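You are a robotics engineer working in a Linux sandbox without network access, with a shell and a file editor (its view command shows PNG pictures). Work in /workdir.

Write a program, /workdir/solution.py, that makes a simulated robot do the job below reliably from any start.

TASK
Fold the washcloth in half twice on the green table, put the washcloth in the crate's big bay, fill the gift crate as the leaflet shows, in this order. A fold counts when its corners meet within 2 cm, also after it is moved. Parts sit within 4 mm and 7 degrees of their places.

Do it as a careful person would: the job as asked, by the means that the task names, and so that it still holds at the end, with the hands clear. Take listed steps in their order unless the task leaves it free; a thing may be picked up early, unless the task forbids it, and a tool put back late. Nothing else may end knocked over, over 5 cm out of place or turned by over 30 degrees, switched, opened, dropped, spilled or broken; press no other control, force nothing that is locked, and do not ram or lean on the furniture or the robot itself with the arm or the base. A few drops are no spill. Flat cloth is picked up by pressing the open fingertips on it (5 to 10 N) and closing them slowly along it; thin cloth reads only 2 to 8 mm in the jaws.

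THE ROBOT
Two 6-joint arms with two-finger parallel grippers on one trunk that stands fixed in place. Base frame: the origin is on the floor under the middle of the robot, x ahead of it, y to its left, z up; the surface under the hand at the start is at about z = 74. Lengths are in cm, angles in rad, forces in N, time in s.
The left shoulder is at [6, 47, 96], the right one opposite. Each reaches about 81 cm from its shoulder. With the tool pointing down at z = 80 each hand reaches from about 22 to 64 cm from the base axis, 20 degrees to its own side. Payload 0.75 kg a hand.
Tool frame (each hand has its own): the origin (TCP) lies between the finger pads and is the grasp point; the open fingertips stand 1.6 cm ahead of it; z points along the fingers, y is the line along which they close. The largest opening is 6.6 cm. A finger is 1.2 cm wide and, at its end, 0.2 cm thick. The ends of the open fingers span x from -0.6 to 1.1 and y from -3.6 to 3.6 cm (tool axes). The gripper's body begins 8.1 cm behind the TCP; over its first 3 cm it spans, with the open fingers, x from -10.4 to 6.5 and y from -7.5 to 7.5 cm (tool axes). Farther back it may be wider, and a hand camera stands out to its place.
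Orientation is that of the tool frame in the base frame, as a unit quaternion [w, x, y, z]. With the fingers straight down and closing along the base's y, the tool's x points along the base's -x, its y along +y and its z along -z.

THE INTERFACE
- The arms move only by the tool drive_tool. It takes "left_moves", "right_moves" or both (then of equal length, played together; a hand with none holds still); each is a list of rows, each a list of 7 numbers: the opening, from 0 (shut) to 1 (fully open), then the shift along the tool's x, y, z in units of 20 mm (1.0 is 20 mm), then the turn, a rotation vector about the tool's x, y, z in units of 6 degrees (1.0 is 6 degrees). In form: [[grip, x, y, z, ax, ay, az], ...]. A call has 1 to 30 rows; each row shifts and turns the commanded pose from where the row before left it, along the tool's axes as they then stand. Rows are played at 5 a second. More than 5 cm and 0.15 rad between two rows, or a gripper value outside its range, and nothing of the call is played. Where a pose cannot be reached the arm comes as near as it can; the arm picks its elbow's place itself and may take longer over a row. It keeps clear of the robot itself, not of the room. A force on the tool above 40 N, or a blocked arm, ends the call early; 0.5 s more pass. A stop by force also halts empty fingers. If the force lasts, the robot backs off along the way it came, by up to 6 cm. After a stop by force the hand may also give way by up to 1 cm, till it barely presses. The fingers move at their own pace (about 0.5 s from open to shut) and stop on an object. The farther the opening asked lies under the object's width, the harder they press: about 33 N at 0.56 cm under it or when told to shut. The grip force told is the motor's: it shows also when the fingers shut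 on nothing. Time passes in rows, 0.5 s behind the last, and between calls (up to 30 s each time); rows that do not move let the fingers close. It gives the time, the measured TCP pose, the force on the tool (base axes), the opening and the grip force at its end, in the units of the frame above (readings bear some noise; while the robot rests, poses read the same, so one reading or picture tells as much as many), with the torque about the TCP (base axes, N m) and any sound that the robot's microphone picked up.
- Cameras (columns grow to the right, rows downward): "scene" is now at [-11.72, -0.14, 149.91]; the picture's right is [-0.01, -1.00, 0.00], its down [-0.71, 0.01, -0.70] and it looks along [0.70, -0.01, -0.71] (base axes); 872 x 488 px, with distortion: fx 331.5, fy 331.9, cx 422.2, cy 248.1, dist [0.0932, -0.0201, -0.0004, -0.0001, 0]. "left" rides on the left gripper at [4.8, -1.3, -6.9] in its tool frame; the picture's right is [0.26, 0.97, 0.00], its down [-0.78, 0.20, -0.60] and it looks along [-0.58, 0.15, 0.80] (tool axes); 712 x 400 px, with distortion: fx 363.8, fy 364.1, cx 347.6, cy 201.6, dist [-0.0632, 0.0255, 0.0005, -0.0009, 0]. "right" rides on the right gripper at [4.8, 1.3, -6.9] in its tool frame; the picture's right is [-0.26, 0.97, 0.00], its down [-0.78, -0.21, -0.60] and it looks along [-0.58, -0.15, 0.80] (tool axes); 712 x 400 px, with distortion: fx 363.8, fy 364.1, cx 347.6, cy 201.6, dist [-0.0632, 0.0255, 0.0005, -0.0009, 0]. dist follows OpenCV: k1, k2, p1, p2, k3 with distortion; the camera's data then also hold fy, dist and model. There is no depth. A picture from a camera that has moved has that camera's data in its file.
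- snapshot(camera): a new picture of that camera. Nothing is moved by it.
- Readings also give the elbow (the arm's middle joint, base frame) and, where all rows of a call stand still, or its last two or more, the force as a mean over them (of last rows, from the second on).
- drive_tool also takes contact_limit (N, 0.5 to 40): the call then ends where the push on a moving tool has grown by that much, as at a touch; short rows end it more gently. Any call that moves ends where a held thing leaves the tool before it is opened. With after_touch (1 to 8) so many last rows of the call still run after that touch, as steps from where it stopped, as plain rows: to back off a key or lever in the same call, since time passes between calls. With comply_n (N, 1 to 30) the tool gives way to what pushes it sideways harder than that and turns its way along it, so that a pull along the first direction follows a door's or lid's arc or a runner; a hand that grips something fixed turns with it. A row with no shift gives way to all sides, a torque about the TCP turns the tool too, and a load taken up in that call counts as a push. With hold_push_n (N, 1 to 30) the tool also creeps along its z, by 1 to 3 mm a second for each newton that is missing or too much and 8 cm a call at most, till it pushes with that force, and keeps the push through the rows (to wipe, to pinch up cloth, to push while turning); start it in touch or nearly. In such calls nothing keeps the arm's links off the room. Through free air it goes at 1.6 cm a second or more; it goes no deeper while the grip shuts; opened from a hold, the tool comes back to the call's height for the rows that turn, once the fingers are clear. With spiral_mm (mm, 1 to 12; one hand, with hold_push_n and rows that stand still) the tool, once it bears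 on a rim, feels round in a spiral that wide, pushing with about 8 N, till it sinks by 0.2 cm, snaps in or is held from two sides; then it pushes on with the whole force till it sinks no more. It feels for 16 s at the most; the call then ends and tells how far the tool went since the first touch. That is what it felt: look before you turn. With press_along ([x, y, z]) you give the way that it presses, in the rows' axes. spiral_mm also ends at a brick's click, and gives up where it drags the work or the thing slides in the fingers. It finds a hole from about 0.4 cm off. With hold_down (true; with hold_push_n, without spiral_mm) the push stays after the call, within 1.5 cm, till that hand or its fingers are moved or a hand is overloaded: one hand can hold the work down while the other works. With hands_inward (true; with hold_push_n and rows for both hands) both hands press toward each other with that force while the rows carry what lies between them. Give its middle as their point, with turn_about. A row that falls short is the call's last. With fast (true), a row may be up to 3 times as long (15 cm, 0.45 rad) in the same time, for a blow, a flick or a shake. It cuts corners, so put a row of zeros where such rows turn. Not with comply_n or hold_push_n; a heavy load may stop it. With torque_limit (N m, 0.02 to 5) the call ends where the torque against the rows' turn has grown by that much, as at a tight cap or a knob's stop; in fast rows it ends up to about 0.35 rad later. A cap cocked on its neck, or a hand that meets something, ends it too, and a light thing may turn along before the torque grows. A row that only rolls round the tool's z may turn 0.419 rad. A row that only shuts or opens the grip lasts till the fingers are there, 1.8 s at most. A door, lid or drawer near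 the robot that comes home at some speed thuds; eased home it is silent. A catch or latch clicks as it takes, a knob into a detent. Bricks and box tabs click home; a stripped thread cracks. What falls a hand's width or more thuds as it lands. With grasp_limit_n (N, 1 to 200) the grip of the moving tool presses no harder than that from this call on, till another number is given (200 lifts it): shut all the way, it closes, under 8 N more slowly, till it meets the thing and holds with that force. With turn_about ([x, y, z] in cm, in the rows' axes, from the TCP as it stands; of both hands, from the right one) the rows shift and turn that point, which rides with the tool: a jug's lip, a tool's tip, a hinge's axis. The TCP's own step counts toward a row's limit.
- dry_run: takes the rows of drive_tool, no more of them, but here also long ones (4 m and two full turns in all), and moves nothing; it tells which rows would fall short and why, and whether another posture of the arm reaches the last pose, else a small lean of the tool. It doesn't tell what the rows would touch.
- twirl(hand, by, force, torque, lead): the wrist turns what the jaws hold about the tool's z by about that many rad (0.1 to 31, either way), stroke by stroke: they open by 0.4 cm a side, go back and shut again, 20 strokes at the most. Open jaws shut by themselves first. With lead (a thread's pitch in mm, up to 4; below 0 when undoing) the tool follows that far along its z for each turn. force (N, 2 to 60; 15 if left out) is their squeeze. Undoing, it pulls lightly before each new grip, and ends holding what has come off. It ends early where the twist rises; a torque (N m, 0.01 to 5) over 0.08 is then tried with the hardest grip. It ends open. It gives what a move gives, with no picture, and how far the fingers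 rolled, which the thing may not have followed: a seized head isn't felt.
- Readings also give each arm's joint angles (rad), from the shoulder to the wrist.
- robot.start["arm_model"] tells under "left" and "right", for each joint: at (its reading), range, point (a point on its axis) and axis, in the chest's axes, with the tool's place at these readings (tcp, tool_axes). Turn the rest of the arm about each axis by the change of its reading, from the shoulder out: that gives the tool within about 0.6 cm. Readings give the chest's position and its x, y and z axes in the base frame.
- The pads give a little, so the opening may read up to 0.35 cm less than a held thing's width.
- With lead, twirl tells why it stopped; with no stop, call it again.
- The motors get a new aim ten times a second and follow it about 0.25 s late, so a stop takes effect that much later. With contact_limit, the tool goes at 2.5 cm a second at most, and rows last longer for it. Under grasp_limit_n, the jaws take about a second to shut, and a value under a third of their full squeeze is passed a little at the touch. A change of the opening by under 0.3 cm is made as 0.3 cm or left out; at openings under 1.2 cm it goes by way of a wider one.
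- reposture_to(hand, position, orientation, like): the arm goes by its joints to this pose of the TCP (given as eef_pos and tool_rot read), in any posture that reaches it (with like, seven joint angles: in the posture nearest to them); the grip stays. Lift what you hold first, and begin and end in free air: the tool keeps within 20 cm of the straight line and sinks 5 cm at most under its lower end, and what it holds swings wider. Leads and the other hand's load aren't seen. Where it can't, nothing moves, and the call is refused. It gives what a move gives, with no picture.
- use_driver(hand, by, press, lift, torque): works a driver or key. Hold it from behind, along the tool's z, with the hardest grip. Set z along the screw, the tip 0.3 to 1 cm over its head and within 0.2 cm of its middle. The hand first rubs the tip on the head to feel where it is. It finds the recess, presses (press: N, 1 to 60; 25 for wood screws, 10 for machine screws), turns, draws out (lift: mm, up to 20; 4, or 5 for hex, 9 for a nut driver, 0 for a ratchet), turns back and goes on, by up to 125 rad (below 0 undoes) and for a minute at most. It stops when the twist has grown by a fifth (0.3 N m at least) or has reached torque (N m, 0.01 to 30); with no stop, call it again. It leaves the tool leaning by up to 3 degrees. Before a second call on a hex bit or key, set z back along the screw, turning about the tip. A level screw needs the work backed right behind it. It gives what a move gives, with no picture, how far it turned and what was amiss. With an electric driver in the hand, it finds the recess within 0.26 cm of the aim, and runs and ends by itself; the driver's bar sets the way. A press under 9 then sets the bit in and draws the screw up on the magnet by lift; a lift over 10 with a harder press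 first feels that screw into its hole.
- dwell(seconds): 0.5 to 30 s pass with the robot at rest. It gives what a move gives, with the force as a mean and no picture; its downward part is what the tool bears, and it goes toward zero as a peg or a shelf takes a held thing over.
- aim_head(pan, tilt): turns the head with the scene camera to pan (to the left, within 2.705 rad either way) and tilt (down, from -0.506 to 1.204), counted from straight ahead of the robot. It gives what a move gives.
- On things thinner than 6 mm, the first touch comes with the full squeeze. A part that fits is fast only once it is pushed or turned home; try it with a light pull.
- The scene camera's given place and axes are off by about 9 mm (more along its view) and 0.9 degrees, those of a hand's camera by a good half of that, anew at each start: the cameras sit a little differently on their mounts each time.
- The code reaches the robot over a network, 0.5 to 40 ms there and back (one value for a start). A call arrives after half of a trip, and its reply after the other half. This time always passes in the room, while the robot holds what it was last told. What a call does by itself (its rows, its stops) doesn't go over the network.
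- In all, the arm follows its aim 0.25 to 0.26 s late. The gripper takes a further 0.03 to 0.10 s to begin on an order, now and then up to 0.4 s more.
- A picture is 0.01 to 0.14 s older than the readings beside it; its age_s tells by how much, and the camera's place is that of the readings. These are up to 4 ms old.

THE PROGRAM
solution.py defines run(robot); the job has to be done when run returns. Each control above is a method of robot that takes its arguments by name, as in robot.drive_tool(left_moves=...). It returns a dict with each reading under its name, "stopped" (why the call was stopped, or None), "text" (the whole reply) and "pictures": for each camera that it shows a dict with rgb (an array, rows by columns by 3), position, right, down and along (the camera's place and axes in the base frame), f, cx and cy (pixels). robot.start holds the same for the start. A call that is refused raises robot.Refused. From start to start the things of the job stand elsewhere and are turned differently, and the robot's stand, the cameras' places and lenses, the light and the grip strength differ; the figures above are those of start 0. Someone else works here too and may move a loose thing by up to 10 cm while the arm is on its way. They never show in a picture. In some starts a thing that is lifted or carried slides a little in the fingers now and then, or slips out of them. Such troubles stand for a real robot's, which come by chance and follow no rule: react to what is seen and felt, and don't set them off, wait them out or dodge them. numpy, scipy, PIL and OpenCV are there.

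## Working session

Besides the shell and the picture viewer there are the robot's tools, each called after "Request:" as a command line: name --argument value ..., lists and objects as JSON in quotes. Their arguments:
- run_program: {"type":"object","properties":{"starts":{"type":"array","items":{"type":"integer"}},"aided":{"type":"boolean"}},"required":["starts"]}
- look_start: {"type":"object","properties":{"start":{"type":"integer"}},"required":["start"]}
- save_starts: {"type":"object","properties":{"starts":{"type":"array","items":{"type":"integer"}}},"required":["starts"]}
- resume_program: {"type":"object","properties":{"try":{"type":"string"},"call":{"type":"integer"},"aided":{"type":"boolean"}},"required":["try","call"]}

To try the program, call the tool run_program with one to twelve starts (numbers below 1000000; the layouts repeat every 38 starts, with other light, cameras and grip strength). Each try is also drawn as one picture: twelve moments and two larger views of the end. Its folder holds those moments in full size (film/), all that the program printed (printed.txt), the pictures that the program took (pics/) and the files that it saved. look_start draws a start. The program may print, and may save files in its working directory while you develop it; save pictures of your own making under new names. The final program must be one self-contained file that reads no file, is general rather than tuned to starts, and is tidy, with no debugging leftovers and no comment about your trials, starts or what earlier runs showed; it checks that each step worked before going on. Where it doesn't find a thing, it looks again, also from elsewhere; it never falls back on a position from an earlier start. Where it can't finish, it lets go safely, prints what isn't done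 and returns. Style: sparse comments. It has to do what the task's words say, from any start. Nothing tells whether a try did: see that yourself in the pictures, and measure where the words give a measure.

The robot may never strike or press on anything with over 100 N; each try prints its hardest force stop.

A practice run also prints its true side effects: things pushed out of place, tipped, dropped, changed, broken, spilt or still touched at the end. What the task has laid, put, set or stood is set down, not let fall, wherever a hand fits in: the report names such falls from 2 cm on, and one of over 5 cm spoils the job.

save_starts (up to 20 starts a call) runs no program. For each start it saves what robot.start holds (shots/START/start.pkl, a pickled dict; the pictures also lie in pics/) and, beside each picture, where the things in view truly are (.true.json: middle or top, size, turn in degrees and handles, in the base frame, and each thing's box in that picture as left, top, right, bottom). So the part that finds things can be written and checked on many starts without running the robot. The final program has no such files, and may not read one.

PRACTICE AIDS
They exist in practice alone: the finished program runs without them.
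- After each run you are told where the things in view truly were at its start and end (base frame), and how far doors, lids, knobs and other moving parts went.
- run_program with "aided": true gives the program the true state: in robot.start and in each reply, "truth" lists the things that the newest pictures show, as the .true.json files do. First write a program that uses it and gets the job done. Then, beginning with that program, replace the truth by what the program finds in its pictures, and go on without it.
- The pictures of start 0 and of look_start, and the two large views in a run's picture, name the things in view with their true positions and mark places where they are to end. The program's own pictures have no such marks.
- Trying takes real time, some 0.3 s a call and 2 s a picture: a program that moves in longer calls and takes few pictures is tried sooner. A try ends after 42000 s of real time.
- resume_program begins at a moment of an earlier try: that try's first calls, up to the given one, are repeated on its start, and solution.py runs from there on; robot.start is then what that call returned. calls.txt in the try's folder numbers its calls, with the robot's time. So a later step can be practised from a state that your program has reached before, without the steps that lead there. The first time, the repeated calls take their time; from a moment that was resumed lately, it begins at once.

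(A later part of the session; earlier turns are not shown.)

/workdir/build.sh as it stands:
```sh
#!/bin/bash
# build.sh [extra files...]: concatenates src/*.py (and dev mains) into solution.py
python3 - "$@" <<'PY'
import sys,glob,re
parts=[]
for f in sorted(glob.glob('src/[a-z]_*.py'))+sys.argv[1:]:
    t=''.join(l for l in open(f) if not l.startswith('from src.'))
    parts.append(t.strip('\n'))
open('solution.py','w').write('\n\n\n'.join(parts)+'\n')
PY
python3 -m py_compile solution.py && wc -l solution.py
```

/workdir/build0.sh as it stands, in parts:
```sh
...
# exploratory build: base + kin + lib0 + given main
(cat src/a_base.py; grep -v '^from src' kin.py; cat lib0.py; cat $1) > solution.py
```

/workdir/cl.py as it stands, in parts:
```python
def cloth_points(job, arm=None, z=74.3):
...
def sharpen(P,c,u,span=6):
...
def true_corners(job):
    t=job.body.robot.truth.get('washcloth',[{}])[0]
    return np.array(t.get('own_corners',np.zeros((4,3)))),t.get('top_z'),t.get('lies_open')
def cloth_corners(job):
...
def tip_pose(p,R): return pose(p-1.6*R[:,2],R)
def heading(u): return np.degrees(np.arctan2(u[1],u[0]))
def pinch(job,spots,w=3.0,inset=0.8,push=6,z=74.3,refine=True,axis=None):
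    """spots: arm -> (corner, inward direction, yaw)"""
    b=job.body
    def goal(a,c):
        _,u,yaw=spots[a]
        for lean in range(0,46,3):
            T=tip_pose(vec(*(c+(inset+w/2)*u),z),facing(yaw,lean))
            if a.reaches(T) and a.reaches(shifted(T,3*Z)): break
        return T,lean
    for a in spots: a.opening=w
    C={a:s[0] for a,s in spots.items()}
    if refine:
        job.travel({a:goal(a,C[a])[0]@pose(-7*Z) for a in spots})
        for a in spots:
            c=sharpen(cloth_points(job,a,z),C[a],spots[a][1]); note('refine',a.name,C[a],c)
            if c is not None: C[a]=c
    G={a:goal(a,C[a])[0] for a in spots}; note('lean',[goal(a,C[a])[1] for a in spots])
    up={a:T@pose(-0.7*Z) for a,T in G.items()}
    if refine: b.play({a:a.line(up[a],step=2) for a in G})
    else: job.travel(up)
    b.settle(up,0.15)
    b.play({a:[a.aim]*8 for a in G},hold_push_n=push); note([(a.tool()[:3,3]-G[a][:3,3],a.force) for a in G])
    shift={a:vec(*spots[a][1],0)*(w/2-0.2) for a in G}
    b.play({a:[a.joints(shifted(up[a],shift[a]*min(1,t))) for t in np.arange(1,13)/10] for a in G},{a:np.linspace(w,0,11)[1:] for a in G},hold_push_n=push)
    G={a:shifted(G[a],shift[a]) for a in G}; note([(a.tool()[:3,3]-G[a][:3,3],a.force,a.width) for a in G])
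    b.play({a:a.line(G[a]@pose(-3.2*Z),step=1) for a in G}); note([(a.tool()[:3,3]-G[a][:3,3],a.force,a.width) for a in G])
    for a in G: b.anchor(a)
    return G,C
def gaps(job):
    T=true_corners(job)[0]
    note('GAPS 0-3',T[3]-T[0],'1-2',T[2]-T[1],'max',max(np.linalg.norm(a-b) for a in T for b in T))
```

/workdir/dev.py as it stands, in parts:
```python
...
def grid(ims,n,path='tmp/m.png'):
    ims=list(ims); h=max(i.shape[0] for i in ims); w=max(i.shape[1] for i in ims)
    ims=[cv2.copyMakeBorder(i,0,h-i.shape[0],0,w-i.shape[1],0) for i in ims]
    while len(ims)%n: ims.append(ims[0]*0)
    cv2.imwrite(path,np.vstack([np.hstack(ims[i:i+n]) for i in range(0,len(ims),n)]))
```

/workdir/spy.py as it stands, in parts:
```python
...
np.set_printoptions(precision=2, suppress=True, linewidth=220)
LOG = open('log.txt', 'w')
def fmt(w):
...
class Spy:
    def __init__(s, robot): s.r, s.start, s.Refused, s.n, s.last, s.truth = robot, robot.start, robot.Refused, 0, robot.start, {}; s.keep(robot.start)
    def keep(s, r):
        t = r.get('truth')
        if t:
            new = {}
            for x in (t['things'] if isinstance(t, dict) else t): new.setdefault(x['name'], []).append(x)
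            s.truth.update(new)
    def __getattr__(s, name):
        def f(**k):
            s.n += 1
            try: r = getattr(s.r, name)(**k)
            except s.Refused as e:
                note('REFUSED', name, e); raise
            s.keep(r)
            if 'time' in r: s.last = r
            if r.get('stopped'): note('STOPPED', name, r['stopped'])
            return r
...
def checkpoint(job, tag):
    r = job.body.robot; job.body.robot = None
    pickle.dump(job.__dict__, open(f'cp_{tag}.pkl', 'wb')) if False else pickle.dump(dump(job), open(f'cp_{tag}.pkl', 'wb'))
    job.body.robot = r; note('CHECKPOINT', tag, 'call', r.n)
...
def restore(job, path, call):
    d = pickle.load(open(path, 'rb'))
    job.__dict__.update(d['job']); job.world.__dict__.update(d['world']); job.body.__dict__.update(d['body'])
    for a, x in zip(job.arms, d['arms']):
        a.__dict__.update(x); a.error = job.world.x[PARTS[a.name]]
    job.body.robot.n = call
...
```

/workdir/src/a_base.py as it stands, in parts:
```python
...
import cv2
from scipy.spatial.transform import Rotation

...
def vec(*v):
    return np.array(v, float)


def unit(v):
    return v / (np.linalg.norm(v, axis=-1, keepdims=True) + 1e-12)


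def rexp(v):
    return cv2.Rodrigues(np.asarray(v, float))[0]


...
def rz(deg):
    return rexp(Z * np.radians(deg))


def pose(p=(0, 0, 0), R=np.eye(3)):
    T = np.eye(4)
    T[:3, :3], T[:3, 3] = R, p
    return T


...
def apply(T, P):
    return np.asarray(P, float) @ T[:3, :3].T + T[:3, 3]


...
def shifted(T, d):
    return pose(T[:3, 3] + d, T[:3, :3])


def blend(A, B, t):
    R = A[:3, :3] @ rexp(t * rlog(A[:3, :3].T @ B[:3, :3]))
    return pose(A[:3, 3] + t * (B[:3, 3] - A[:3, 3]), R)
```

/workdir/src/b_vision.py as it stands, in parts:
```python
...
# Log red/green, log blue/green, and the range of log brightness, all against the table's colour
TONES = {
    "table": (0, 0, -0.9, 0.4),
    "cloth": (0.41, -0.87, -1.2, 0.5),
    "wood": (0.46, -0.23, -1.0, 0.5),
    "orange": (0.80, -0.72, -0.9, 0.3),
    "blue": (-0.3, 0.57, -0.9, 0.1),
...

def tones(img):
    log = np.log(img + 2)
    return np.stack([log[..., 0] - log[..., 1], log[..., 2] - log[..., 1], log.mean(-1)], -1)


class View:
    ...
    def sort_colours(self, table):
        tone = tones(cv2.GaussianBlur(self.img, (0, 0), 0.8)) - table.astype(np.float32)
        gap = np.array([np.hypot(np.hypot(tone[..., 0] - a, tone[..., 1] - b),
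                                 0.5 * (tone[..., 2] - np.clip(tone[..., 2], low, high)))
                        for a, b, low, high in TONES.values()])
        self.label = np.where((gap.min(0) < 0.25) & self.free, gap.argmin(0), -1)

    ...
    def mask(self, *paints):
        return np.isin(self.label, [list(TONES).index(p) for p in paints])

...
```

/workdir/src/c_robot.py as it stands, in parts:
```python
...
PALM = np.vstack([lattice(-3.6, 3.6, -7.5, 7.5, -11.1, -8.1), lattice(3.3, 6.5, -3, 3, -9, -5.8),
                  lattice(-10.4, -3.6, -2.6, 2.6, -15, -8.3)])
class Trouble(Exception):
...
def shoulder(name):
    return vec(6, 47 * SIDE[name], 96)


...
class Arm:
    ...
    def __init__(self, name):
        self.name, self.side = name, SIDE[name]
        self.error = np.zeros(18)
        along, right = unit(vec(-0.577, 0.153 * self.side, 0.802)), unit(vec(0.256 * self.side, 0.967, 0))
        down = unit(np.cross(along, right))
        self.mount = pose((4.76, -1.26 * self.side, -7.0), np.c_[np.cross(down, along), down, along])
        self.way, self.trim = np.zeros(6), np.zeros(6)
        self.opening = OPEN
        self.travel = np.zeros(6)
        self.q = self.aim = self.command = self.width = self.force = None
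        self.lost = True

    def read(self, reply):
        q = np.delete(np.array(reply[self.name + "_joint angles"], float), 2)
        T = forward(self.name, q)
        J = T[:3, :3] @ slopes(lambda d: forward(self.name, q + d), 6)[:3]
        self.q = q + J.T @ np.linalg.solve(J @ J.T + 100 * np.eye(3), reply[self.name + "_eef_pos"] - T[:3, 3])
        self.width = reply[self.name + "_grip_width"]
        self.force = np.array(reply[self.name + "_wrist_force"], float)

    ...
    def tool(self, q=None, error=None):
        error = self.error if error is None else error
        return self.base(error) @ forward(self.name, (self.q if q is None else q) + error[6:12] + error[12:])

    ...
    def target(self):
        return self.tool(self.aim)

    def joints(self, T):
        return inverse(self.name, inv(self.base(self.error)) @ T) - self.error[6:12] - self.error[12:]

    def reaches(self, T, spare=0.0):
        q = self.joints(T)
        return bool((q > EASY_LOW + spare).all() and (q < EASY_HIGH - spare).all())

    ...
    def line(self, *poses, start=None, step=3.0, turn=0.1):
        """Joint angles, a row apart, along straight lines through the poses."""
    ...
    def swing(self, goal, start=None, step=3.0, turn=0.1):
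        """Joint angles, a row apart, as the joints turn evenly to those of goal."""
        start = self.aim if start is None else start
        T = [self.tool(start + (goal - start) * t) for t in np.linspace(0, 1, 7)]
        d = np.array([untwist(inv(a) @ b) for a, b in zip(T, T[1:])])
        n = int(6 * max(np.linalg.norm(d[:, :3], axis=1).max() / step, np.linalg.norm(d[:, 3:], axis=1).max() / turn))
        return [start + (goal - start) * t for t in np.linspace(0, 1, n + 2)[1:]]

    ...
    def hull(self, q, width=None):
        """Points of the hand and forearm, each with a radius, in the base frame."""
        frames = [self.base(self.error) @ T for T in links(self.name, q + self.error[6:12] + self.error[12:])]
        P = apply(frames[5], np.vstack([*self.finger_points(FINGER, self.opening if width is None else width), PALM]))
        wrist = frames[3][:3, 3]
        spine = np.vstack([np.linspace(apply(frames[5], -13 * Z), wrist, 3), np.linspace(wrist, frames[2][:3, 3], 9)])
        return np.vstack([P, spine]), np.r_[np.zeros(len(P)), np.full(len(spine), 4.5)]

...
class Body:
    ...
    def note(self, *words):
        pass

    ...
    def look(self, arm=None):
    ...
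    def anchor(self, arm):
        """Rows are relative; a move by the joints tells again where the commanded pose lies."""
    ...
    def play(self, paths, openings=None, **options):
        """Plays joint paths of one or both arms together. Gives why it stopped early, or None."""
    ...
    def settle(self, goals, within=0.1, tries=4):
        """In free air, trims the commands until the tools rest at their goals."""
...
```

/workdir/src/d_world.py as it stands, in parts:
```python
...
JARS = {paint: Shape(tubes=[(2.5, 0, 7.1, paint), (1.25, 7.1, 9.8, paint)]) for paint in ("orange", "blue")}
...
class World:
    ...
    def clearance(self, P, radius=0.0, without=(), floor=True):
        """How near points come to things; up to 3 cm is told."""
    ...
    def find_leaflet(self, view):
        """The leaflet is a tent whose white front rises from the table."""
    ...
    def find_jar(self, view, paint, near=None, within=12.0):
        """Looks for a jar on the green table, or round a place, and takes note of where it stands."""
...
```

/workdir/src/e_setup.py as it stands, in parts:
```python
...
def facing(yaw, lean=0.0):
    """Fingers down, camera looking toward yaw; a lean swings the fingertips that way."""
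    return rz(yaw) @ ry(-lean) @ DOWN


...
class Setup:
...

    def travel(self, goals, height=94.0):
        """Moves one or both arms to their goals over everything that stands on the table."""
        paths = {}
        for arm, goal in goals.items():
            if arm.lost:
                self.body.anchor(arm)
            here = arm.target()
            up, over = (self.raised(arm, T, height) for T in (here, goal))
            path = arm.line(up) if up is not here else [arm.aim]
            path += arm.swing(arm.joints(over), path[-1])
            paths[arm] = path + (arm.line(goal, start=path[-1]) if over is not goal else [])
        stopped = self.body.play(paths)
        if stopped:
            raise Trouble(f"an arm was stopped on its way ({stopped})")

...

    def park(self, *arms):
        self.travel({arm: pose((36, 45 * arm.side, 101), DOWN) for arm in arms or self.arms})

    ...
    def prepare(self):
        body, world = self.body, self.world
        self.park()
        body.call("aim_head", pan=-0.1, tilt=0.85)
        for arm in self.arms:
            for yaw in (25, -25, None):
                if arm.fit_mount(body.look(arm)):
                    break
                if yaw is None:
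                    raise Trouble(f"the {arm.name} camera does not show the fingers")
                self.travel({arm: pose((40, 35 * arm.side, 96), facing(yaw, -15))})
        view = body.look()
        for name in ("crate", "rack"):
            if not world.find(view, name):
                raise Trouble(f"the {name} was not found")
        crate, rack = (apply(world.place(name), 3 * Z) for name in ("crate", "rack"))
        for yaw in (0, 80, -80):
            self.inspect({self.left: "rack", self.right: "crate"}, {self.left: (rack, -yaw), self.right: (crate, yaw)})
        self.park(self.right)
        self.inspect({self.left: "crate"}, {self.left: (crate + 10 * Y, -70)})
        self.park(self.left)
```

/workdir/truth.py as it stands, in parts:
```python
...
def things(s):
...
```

```bash
cd /workdir && python3 - <<'EOF'
p='src/b_vision.py'; t=open(p).read()
a=t.index("TONES = {"); b=t.index("def tones")
t=t[:a]+'''TONES = (("table", 0, 0, -0.9, 0.4), ("cloth", 0.41, -0.87, -1.2, 0.5), ("cloth", 0.36, -0.6, -0.8, 0.5),
         ("wood", 0.46, -0.23, -1.0, 0.5), ("orange", 0.78, -0.75, -0.9, 0.3), ("orange", 0.66, -0.34, 0, 0.4),
         ("blue", -0.3, 0.57, -0.9, 0.1), ("pink", 0.65, 0.28, -0.35, 0.6), ("purple", 0.62, 0.33, -1.6, -0.45),
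         ("green", -0.31, -0.35, -1.0, 0.1), ("white", 0.24, 0.1, -0.05, 0.9), ("black", 0.2, 0.15, -2.5, -0.6))


'''+t[b:]
t=t.replace("for a, b, low, high in TONES.values()])","for _, a, b, low, high in TONES])")
t=t.replace("np.isin(self.label, [list(TONES).index(p) for p in paints])","np.isin(self.label, [i for i, tone in enumerate(TONES) if tone[0] in paints])")
open(p,'w').write(t)

p='src/c_robot.py'; t=open(p).read()
t=t.replace("FINGER, self.opening if width is None else width), PALM]))","FINGER, self.opening if width is None else width), PALM,\n                                        self.load]))")
t=t.replace("        self.travel = np.zeros(6)\n","        self.travel, self.load = np.zeros(6), np.zeros((0, 3))\n")
open(p,'w').write(t)
p='src/a_base.py'; t=open(p).read()
t=t.replace("from scipy.spatial.transform","from scipy.spatial import cKDTree\nfrom scipy.spatial.transform")
open(p,'w').write(t)

p='src/e_setup.py'; t=open(p).read()
a=t.index("    def travel"); b=t.index("    def park")
t=t[:a]+'''    def room(self, arm, q, width=None, without=(), floor=True):
        return self.world.clearance(*arm.hull(q, width), without, floor)

    def apart(self, q_left, q_right):
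        (P, r), (Q, s) = self.left.hull(q_left), self.right.hull(q_right)
        thin = cKDTree(P[r == 0]).query(Q)[0] - s
        thick = np.linalg.norm(P[r > 0][:, None] - Q, axis=2) - r[r > 0][:, None] - s
        return min(thin.min(), thick.min())

    def raised(self, arm, T, height):
        """Joint angles for a pose higher up, and nearer or more upright where it has to be."""
        back = unit((shoulder(arm.name) - T[:3, 3]) * (1, 1, 0))
        up = shifted(T, Z * max(0, height - T[2, 3]))
        upright = pose(up[:3, 3], rexp(np.cross(T[:3, 2], -Z)) @ T[:3, :3])
        poses = (shifted(blend(up, upright, t), back * d) for d in range(0, 20, 2) for t in (0, 0.3, 0.6, 1))
        return arm.joints(next((U for U in poses if arm.reaches(U)), T))

    def route(self, arm, goal, without=()):
        """The lowest of a few ways to a goal that keeps clear of things."""
        here, end = arm.target(), arm.joints(goal)
        ends = [(T[:3, 3], self.room(arm, q, None, without)) for T, q in ((here, arm.aim), (goal, end))]
        ways = []
        for height in (0, 84, 89, 94, 100, 107):
            stops = [arm.aim] + [self.raised(arm, T, height) for T in (here, goal) if T[2, 3] < height - 1] + [end]
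            spare = min(self.room(arm, q, None, without) - min(
                [2.0] + [room - 0.2 + 0.15 * np.linalg.norm(arm.tool(q)[:3, 3] - p) for p, room in ends])
                for a, b in zip(stops, stops[1:]) for q in arm.swing(b, a, step=2.0))
            ways.append((spare, [q for a, b in zip(stops, stops[1:]) for q in arm.swing(b, a, step=4.0, turn=0.135)]))
            if spare >= 0:
                break
        spare, path = max(ways, key=lambda way: way[0])
        if spare < -1.0:
            raise Trouble(f"the {arm.name} arm has no free way")
        return path

    def travel(self, goals, without=()):
        for arm in goals:
            if arm.lost:
                self.body.anchor(arm)
        paths = {arm: self.route(arm, goal, without) for arm, goal in goals.items()}
        stopped = self.body.play(paths)
        if stopped:
            raise Trouble(f"an arm was stopped on its way ({stopped})")

'''+t[b:]
t=t.replace('''                raise Trouble(f"the {name} was not found")
''','''                raise Trouble(f"the {name} was not found")
        world.find_leaflet(view)
        for paint in JARS:
            world.find_jar(view, paint)
''')
open(p,'w').write(t)

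t=open('spy.py').read()
t=t.replace("            s.n += 1\n","            s.n += 1; t0 = time.time()\n")
t=t.replace("            s.keep(r)\n","            s.keep(r); TIMES.write(f\"{s.n} {name} {r.get('time', 0):.1f} {time.time() - t0:.1f} {time.time() % 1e4:.0f}\\n\"); TIMES.flush()\n")
t=t.replace("LOG = open('log.txt', 'w')","LOG = open('log.txt', 'w'); TIMES = open('times.txt', 'w')")
open('spy.py','w').write(t)

t=open('cl.py').read()
a=t.index("def pinch"); b=t.index("def gaps")
t=t[:a]+'''def pinch(job,spots,w=3.0,push=6,z=74.35,keep=1):
    """spots: arm -> (place between the open fingertips, R, direction in which the hand follows while closing)"""
    b=job.body
    G={a:tip_pose(vec(*p,z),R) for a,(p,R,u) in spots.items()}
    for a in G: a.opening=w
    note('room',[job.room(a,a.joints(G[a]),floor=False) for a in G])
    up={a:shifted(T,1.6*Z) for a,T in G.items()}
    job.travel(up); b.settle(up,0.2)
    b.play({a:a.line(shifted(G[a],-.1*Z),step=.6) for a in G}); note('down',[(a.tool()[:3,3]-G[a][:3,3],a.force) for a in G])
    b.play({a:[a.aim]*4 for a in G},hold_push_n=push); note('push',[(a.tool()[:3,3]-G[a][:3,3],a.force) for a in G])
    shift={a:vec(*spots[a][2],0) for a in G}
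    b.play({a:[a.joints(shifted(G[a],shift[a]*min(1,t)-.1*Z)) for t in np.arange(1,12)/10] for a in G},{a:np.linspace(w,0,11)[1:] for a in G},hold_push_n=push)
    G={a:shifted(G[a],shift[a]) for a in G}; note('shut',[(a.tool()[:3,3]-G[a][:3,3],a.force,a.width) for a in G])
    G={a:a.tool() for a in G}
    b.play({a:a.line(shifted(G[a],2.5*Z),step=1) for a in G}); note('up',[(a.tool()[:3,3]-G[a][:3,3],a.force,a.width) for a in G])
    for a in G: b.anchor(a)
    return G
def carry(job,tips,Rs,step=1.5):
    """tips: arm -> list of fingertip places"""
    n=max(int(np.linalg.norm(np.diff([apply(a.target(),1.6*Z),*P],axis=0),axis=1).sum()/step)+1 for a,P in tips.items())
    paths={}
    for a,P in tips.items():
        P=np.array([apply(a.target(),1.6*Z),*P]); s=np.r_[0,np.cumsum(np.linalg.norm(np.diff(P,axis=0),axis=1))]; s/=s[-1]
        paths[a]=[a.joints(tip_pose(vec(*(np.interp(t,s,c) for c in P.T)),blend(a.target(),pose(R=Rs[a]),t)[:3,:3])) for t in np.linspace(0,1,n+1)[1:]]
    note('carry',[[a.reaches(a.tool(q)) for q in p].count(False) for a,p in paths.items()],job.body.play(paths),[(apply(a.tool(),1.6*Z),a.width) for a in tips])
'''+t[b:]
open('cl.py','w').write(t)
EOF
cat > m4.py <<'EOF'
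@guarded
def run(robot):
    job=Setup(robot); job.prepare(); b=job.body; w=job.world; L,R=job.arms
    note('leaflet',w.leaflet[:3,3])
    checkpoint(job,'ready')
    C,yaw=cloth_corners(job); Q=rz(yaw)[:2,:2]; o=3.0; inset=.7; side=1.8
    Rs={L:facing(yaw-90,6),R:facing(yaw+90,6)}
    G=pinch(job,{L:(C[0]+Q@(inset+o/2,-side),Rs[L],Q@(o/2-.2,0)),R:(C[1]+Q@(inset+o/2,side),Rs[R],Q@(o/2-.2,0))},o)
    b.look(L); b.look(R); note('apart',job.apart(L.q,R.q))
    job.C=C; checkpoint(job,'pinched')
    P={a:apply(G[a],1.6*Z) for a in G}; half=np.linalg.norm(P[L]-P[R])/2; y=(P[L][1]+P[R][1])/2
    far=44.5
    Rs={L:facing(-90,6),R:facing(90,6)}
    def at(x,h): return {a:[vec(x,y+a.side*half,74.3+h)] for a in G}
    carry(job,at(far-17.5,12),Rs); b.look(); note(true_corners(job)); b.look(L); b.look(R)
    carry(job,at(far-12,9.5),Rs)
    carry(job,at(far-7,5),Rs); b.look(); note(true_corners(job)); b.look(L); b.look(R)
    T=true_corners(job)[0]
    carry(job,{L:[vec(T[3,0]-3.3,T[3,1]-side,75.1)],R:[vec(T[2,0]-3.3,T[2,1]+side,75.1)]},Rs); b.look(L); b.look(R); note(true_corners(job))
    b.play({a:[a.aim]*6 for a in G},{a:np.linspace(0,4.0,6) for a in G}); b.look(L); b.look(R); note(true_corners(job))
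    b.play({a:a.line(shifted(a.target(),6*Z),step=1.5) for a in G}); b.look(L); b.look(R)
    job.park(); cloth_corners(job); gaps(job)
    checkpoint(job,'fold1')
EOF
cat > sheet.py <<'EOF'
import glob,cv2,sys
from dev import grid
run=sorted(glob.glob('runs/'+sys.argv[1]+'*'))[0]; a=int(sys.argv[2]); b=int(sys.argv[3]) if len(sys.argv)>3 else 9999
ims=[]
for f in sorted(glob.glob(run+'/pics/*.png')):
    if not a<=int(f.split('/')[-1].split('_')[0])<=b: continue
    im=cv2.imread(f); im=cv2.resize(im[150:400,200:645] if 'scene' in f else im,(427,240),interpolation=cv2.INTER_AREA)
    cv2.putText(im,f.split('/')[-1][:-4],(3,14),0,.45,(0,0,255),1); ims.append(im)
grid(ims,4)
EOF
./build.sh spy.py cl.py m4.py
```

```text
1113 solution.py
```

Request:
run_program --starts '[5]' --aided true

```text
start 5: the program ran to its end; ended at 58 s after 51 calls; force stops 0; side effects: none; picture: runs/013_start5/film.png
truly, at the start (base frame, cm): washcloth middle [46.5, 0.1, 74.4], its own corners [[31.6, 14.8, 74.3], [31.6, -14.6, 74.3], [60.8, -14.4, 74.4], [61.4, 14.6, 74.3]], 99% lying open; green table top [65.5, -8.0, 74.0], turned -90.0 degrees; crate's big bay top [38.3, -28.3, 74.6], turned -90.0 degrees; long divider middle [40.1, 31.7, 76.5], turned -64.0 degrees; short divider middle [34.6, 32.6, 76.5], turned -64.0 degrees; short divider middle [30.6, 30.7, 76.5], turned -64.0 degrees; gift card middle [37.2, 22.3, 77.2], turned -64.0 degrees; bath oil bottle middle [67.8, -32.3, 78.9], turned -82.0 degrees; bath foam bottle middle [69.7, -42.9, 78.9], turned 36.0 degrees; bath salt jar middle [53.9, -19.5, 77.7], turned -65.0 degrees; body scrub jar middle [54.1, -43.2, 77.7], turned 61.0 degrees; body butter jar middle [64.9, -18.2,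 77.2], turned -180.0 degrees; clay mask jar middle [53.9, -28.8, 77.2], turned -22.0 degrees; divider rack middle [36.0, 29.8, 74.7], turned -64.0 degrees; gift crate middle [38.0, -35.0, 76.6], turned -90.0 degrees
truly, at the end (base frame, cm): washcloth middle [41.9, -5.2, 74.7], its own corners [[36.9, 11.2, 74.9], [49.0, -15.1, 74.9], [50.6, -18.5, 78.0], [54.4, 7.4, 74.3]], 59% lying open; green table top [65.5, -8.0, 74.0], turned -90.0 degrees; crate's big bay top [38.3, -28.3, 74.6], turned -90.0 degrees; long divider middle [40.1, 31.7, 76.5], turned -64.0 degrees; short divider middle [34.6, 32.6, 76.5], turned -64.0 degrees; short divider middle [30.6, 30.7, 76.5], turned -64.0 degrees; gift card middle [37.2, 22.3, 77.2], turned -64.0 degrees; bath oil bottle middle [67.8, -32.3, 78.9], turned -82.0 degrees; bath foam bottle middle [69.7, -42.9, 78.9], turned 36.0 degrees; bath salt jar middle [53.9, -19.5, 77.7], turned -65.0 degrees; body scrub jar middle [54.1, -43.2, 77.7], turned 61.0 degrees; body butter jar middle [64.9, -18.2, 77.2], turned -180.0 degrees; clay mask jar middle [53.9, -28.8, 77.2], turned -22.0 degrees; gift crate middle [38.0, -35.0, 76.6], turned -90.0 degrees; divider rack middle [36.0, 29.8, 74.7], turned -64.0 degrees
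```

```bash
cd /workdir; grep -v observe runs/013*/log.txt; awk '{printf "%s %s %s %s; ",$1,substr($2,1,4),$3,$4}' runs/013*/times.txt; python3 sheet.py 013 24
```

```text
007 jar orange [ 68.5 -33.5  74. ] 1.05
007 fit [ 68.52 -33.56  73.99] 0.79
007 jar blue [ 70. -44.  74.] 1.17
007 fit [ 70.41 -44.22  74.01] 0.91
007 jar pink [ 54.5 -20.5  74. ] 1.16
007 fit [ 54.53 -20.73  73.99] 0.95
007 jar green [ 54.5 -44.5  74. ] 1.20
007 fit [ 54.64 -44.32  73.98] 1.00
007 jar white [ 64.5 -71.5  74. ] 0.90
007 fit [ 64.34 -71.93  74.01] 0.50
007 jar black [ 54.5 -30.   74. ] 1.19
007 fit [ 54.41 -29.99  73.98] 0.96
020 leaflet [71.6  1.4 74. ]
020 CHECKPOINT ready call 20
021 outline [[ 31.63  14.75] [ 31.65 -14.81] [ 61.06 -14.5 ] [ 61.64  14.43]] true [[ 31.6  14.8  74.3] [ 31.6 -14.6  74.3] [ 60.8 -14.4  74.4] [ 61.4  14.6  74.3]] 75.60 0.99
021 room (1.49 2.01)
024 down (([ 0.24 -0.14  0.07] [-2.2  1.6  4.2]) ([ 0.17 -0.06  0.05] [0.8 0.1 2.6]))
025 push (([ 0.31 -0.16  0.01] [-3.3  3.5  8.1]) ([ 0.19 -0.05 -0.1 ] [-1.7 -1.6 10.2]))
026 shut (([-0.06 -0.34  0.05] [-4.1  2.9  6.9] 0.00) ([-0.15  0.39 -0.07] [-3.6 -2.4  6.9] 0.35))
027 STOPPED drive_tool stopped in row 3 (left hand): the held thing left the tool; the commanded pose is now the measured one
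027 up (([-0.03  0.05  2.01] [ 0.9  0.2 -2.4] 0.00) ([-0.09 -0.09  1.78] [-0.3  0.2 -2.8] 0.31))
031 apart 6.61
031 CHECKPOINT pinched call 31
032 carry (0 0) None (([27.08 12.51 86.28] 0.00) ([ 27.01 -12.55  86.27] 0.31))
033 ([[ 24.8  11.4  74.3] [ 25.9 -13.5  85.2] [ 50.  -17.5  78.1] [ 54.3   7.2  74.3]] 86.70 0.84)
036 carry (0 0) None (([32.45 12.67 83.86] 0.00) ([ 32.5  -12.61  83.84] 0.35))
037 carry (0 0) None (([37.53 12.54 79.41] 0.00) ([ 37.41 -12.6   79.45] 0.35))
038 ([[ 27.6  11.9  76.7] [ 36.3 -13.6  78.4] [ 49.3 -17.1  78.5] [ 54.3   7.2  74.3]] 79.90 0.70)
041 carry (1 0) None (([51.1   5.33 75.26] 0.00) ([ 45.76 -15.11  75.24] 0.31))
043 ([[ 36.6  11.2  74.9] [ 44.4 -16.   75.2] [ 50.7 -18.1  78.3] [ 54.3   7.6  74.3]] 78.30 0.59)
046 ([[ 36.9  11.2  74.9] [ 42.9 -16.3  75.4] [ 50.6 -18.5  77.9] [ 54.4   7.4  74.3]] 78.00 0.58)
051 outline [[ 31.81   9.37] [ 35.84 -16.8 ] [ 50.67 -19.05] [ 54.57   7.28]] true [[ 36.9  11.2  74.9] [ 49.  -15.1  74.9] [ 50.6 -18.5  78. ] [ 54.4   7.4  74.3]] 78.10 0.59
051 GAPS 0-3 [17.5 -3.8 -0.6] 1-2 [ 1.6 -3.4  3.1] max 32.85
051 CHECKPOINT fold1 call 51
1 repo 0.7 2.3; 2 repo 1.5 1.6; 3 driv 4.2 6.8; 4 aim_ 5.3 2.7; 5 snap 0.0 1.5; 6 snap 0.0 1.8; 7 snap 0.0 1.7; 8 driv 8.6 7.5; 9 snap 0.0 1.1; 10 snap 0.0 1.8; 11 driv 11.8 6.9; 12 snap 0.0 1.5; 13 snap 0.0 1.3; 14 driv 16.8 9.9; 15 snap 0.0 1.7; 16 snap 0.0 1.8; 17 driv 19.9 6.0; 18 driv 24.5 9.5; 19 snap 0.0 2.0; 20 driv 29.0 10.6; 21 snap 0.0 1.3; 22 driv 32.6 9.1; 23 driv 33.5 2.4; 24 driv 34.6 6.4; 25 driv 35.9 14.7; 26 driv 38.6 22.7; 27 driv 39.7 7.2; 28 repo 40.5 5.1; 29 repo 41.2 4.5; 30 snap 0.0 1.1; 31 snap 0.0 1.3; 32 driv 43.7 15.2; 33 snap 0.0 1.4; 34 snap 0.0 1.6; 35 snap 0.0 1.5; 36 driv 45.4 11.3; 37 driv 47.1 11.5; 38 snap 0.0 1.3; 39 snap 0.0 1.6;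 40 snap 0.0 1.3; 41 driv 50.0 18.4; 42 snap 0.0 1.0; 43 snap 0.0 1.6; 44 driv 52.5 19.5; 45 snap 0.0 1.6; 46 snap 0.0 1.6; 47 driv 54.1 10.6; 48 snap 0.0 1.0; 49 snap 0.0 1.0; 50 driv 57.6 6.3; 51 snap 0.0 1.5; 
```

View /workdir/tmp/m.png

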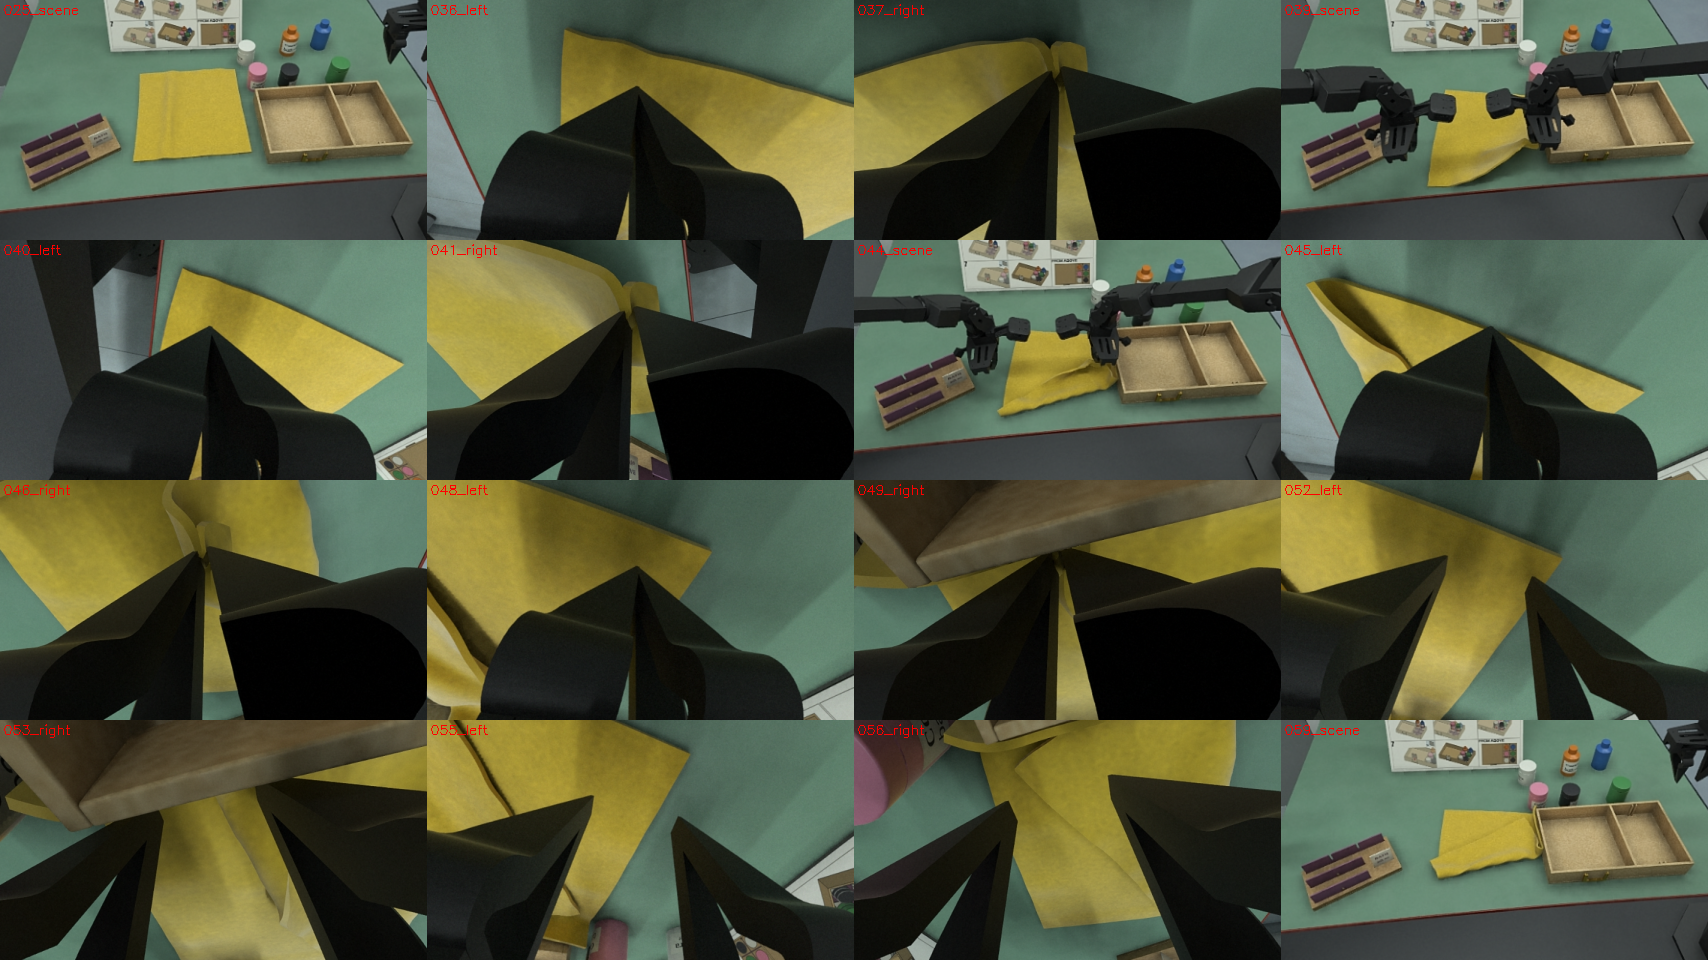

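```bash
cd /workdir
cat > res.sh <<'EOF'
#!/bin/bash
# res.sh RUN tag : embeds a checkpoint in tmp/res.py
python3 - $1 $2 <<'PY'
import sys,glob,base64,re
d=sorted(glob.glob('runs/'+sys.argv[1]+'*'))[0]
n=re.findall(r'CHECKPOINT '+sys.argv[2]+r' call (\d+)',open(d+'/log.txt').read())[-1]
b=base64.b64encode(open(f'{d}/cp_{sys.argv[2]}.pkl','rb').read()).decode()
open('tmp/res.py','w').write(f'''def resumed(robot, cls):
    import base64
    job = cls.__new__(cls); keep = robot.start
    if 'left_joint angles' not in keep: robot.start = robot.dwell(seconds=0.5)
    job.__init__(robot); restore(job, base64.b64decode("{b}"), {n} + robot.n)
    return job
''')
print('resume',d,'call',n)
PY
EOF
chmod +x res.sh; sed -i "s/d = pickle.load(open(path, 'rb'))/d = pickle.loads(path)/" spy.py
cat > m5.py <<'EOF'
@guarded
def run(robot):
    job=resumed(robot,Setup); b=job.body; w=job.world; L,R=job.arms
    C,yaw=cloth_corners(job); Q=rz(yaw)[:2,:2]; inset=.8; side=1.8
    for o,push,lean in ((6.4,6,0),(5,6,0),(4,6,0),(4,10,0),(3,10,0),(3,4,0),(5,6,6)):
        note('TRY',o,push,lean)
        Rs={L:facing(yaw-90,lean),R:facing(yaw+90,lean)}
        G=pinch(job,{L:(C[0]+Q@(inset+o/2,-side),Rs[L],Q@(o/2-.2,0)),R:(C[1]+Q@(inset+o/2,side),Rs[R],Q@(o/2-.2,0))},o,push)
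        b.look(L); note(true_corners(job)[0][:2])
        b.play({a:a.line(shifted(G[a],.6*Z),step=2)+[a.joints(shifted(G[a],.6*Z))]*2+a.line(shifted(G[a],6*Z),start=a.joints(shifted(G[a],.6*Z))) for a in G},{a:[0,0,6.4] for a in G})
        for i,a in enumerate(G):
            c=sharpen(cloth_points(job,a),C[i],Q@unit(vec(1,-a.side))); note(c,true_corners(job)[0][i])
            C[i]=true_corners(job)[0][i][:2]
EOF
./res.sh 013 ready; ./build.sh spy.py tmp/res.py cl.py m5.py
```

```text
resume runs/013_start5 call 20
1111 solution.py
```

Request:
resume_program --try "runs/013_start5" --call 20 --aided true

```text
start 5: the program ran to its end; ended at 29 s after 0 calls; force stops 0; side effects: none; picture: runs/014_start5/film.png
truly, at the start (base frame, cm): washcloth middle [46.5, 0.1, 74.4], its own corners [[31.6, 14.8, 74.3], [31.6, -14.6, 74.3], [60.8, -14.4, 74.4], [61.4, 14.6, 74.3]], 99% lying open; green table top [65.5, -8.0, 74.0], turned -90.0 degrees; crate's big bay top [38.3, -28.3, 74.6], turned -90.0 degrees; long divider middle [40.1, 31.7, 76.5], turned -64.0 degrees; short divider middle [34.6, 32.6, 76.5], turned -64.0 degrees; short divider middle [30.6, 30.7, 76.5], turned -64.0 degrees; gift card middle [37.2, 22.3, 77.2], turned -64.0 degrees; bath oil bottle middle [67.8, -32.3, 78.9], turned -82.0 degrees; bath foam bottle middle [69.7, -42.9, 78.9], turned 36.0 degrees; bath salt jar middle [53.9, -19.5, 77.7], turned -65.0 degrees; body scrub jar middle [54.1, -43.2, 77.7], turned 61.0 degrees; body butter jar middle [64.9, -18.2, 77.2], turned -180.0 degrees; clay mask jar middle [53.9, -28.8, 77.2], turned -22.0 degrees; divider rack middle [36.0, 29.8, 74.7], turned -64.0 degrees; gift crate middle [38.0, -35.0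, 76.6], turned -90.0 degrees
truly, at the end (base frame, cm): washcloth middle [46.5, 0.1, 74.4], its own corners [[31.6, 14.8, 74.3], [31.6, -14.6, 74.3], [60.8, -14.4, 74.4], [61.4, 14.6, 74.3]], 99% lying open; green table top [65.5, -8.0, 74.0], turned -90.0 degrees; crate's big bay top [38.3, -28.3, 74.6], turned -90.0 degrees; long divider middle [40.1, 31.7, 76.5], turned -64.0 degrees; short divider middle [34.6, 32.6, 76.5], turned -64.0 degrees; short divider middle [30.6, 30.7, 76.5], turned -64.0 degrees; gift card middle [37.2, 22.3, 77.2], turned -64.0 degrees; bath oil bottle middle [67.8, -32.3, 78.9], turned -82.0 degrees; bath foam bottle middle [69.7, -42.9, 78.9], turned 36.0 degrees; bath salt jar middle [53.9, -19.5, 77.7], turned -65.0 degrees; body scrub jar middle [54.1, -43.2, 77.7], turned 61.0 degrees; body butter jar middle [64.9, -18.2, 77.2], turned -180.0 degrees; clay mask jar middle [53.9, -28.8, 77.2], turned -22.0 degrees; gift crate middle [38.0, -35.0, 76.6], turned -90.0 degrees; divider rack middle [36.0, 29.8, 74.7], turned -64.0 degrees
^^^^^^^^^^^^^^^^^^^^^^^^^^^^^^^^^^^^^^^^^^^^^^^^^^^^^^^^^^^^^^^^^^^^^^^^^^^^^^^^^^^^^^^^^^^^^^^^^^^^^^^^^^^^
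  File "solution.py", line 1016, in restore
    job.body.robot.n = call
    ^^^^^^^^^^^^^^^^
AttributeError: 'NoneType' object has no attribute 'n' and no __dict__ for setting new attributes
```

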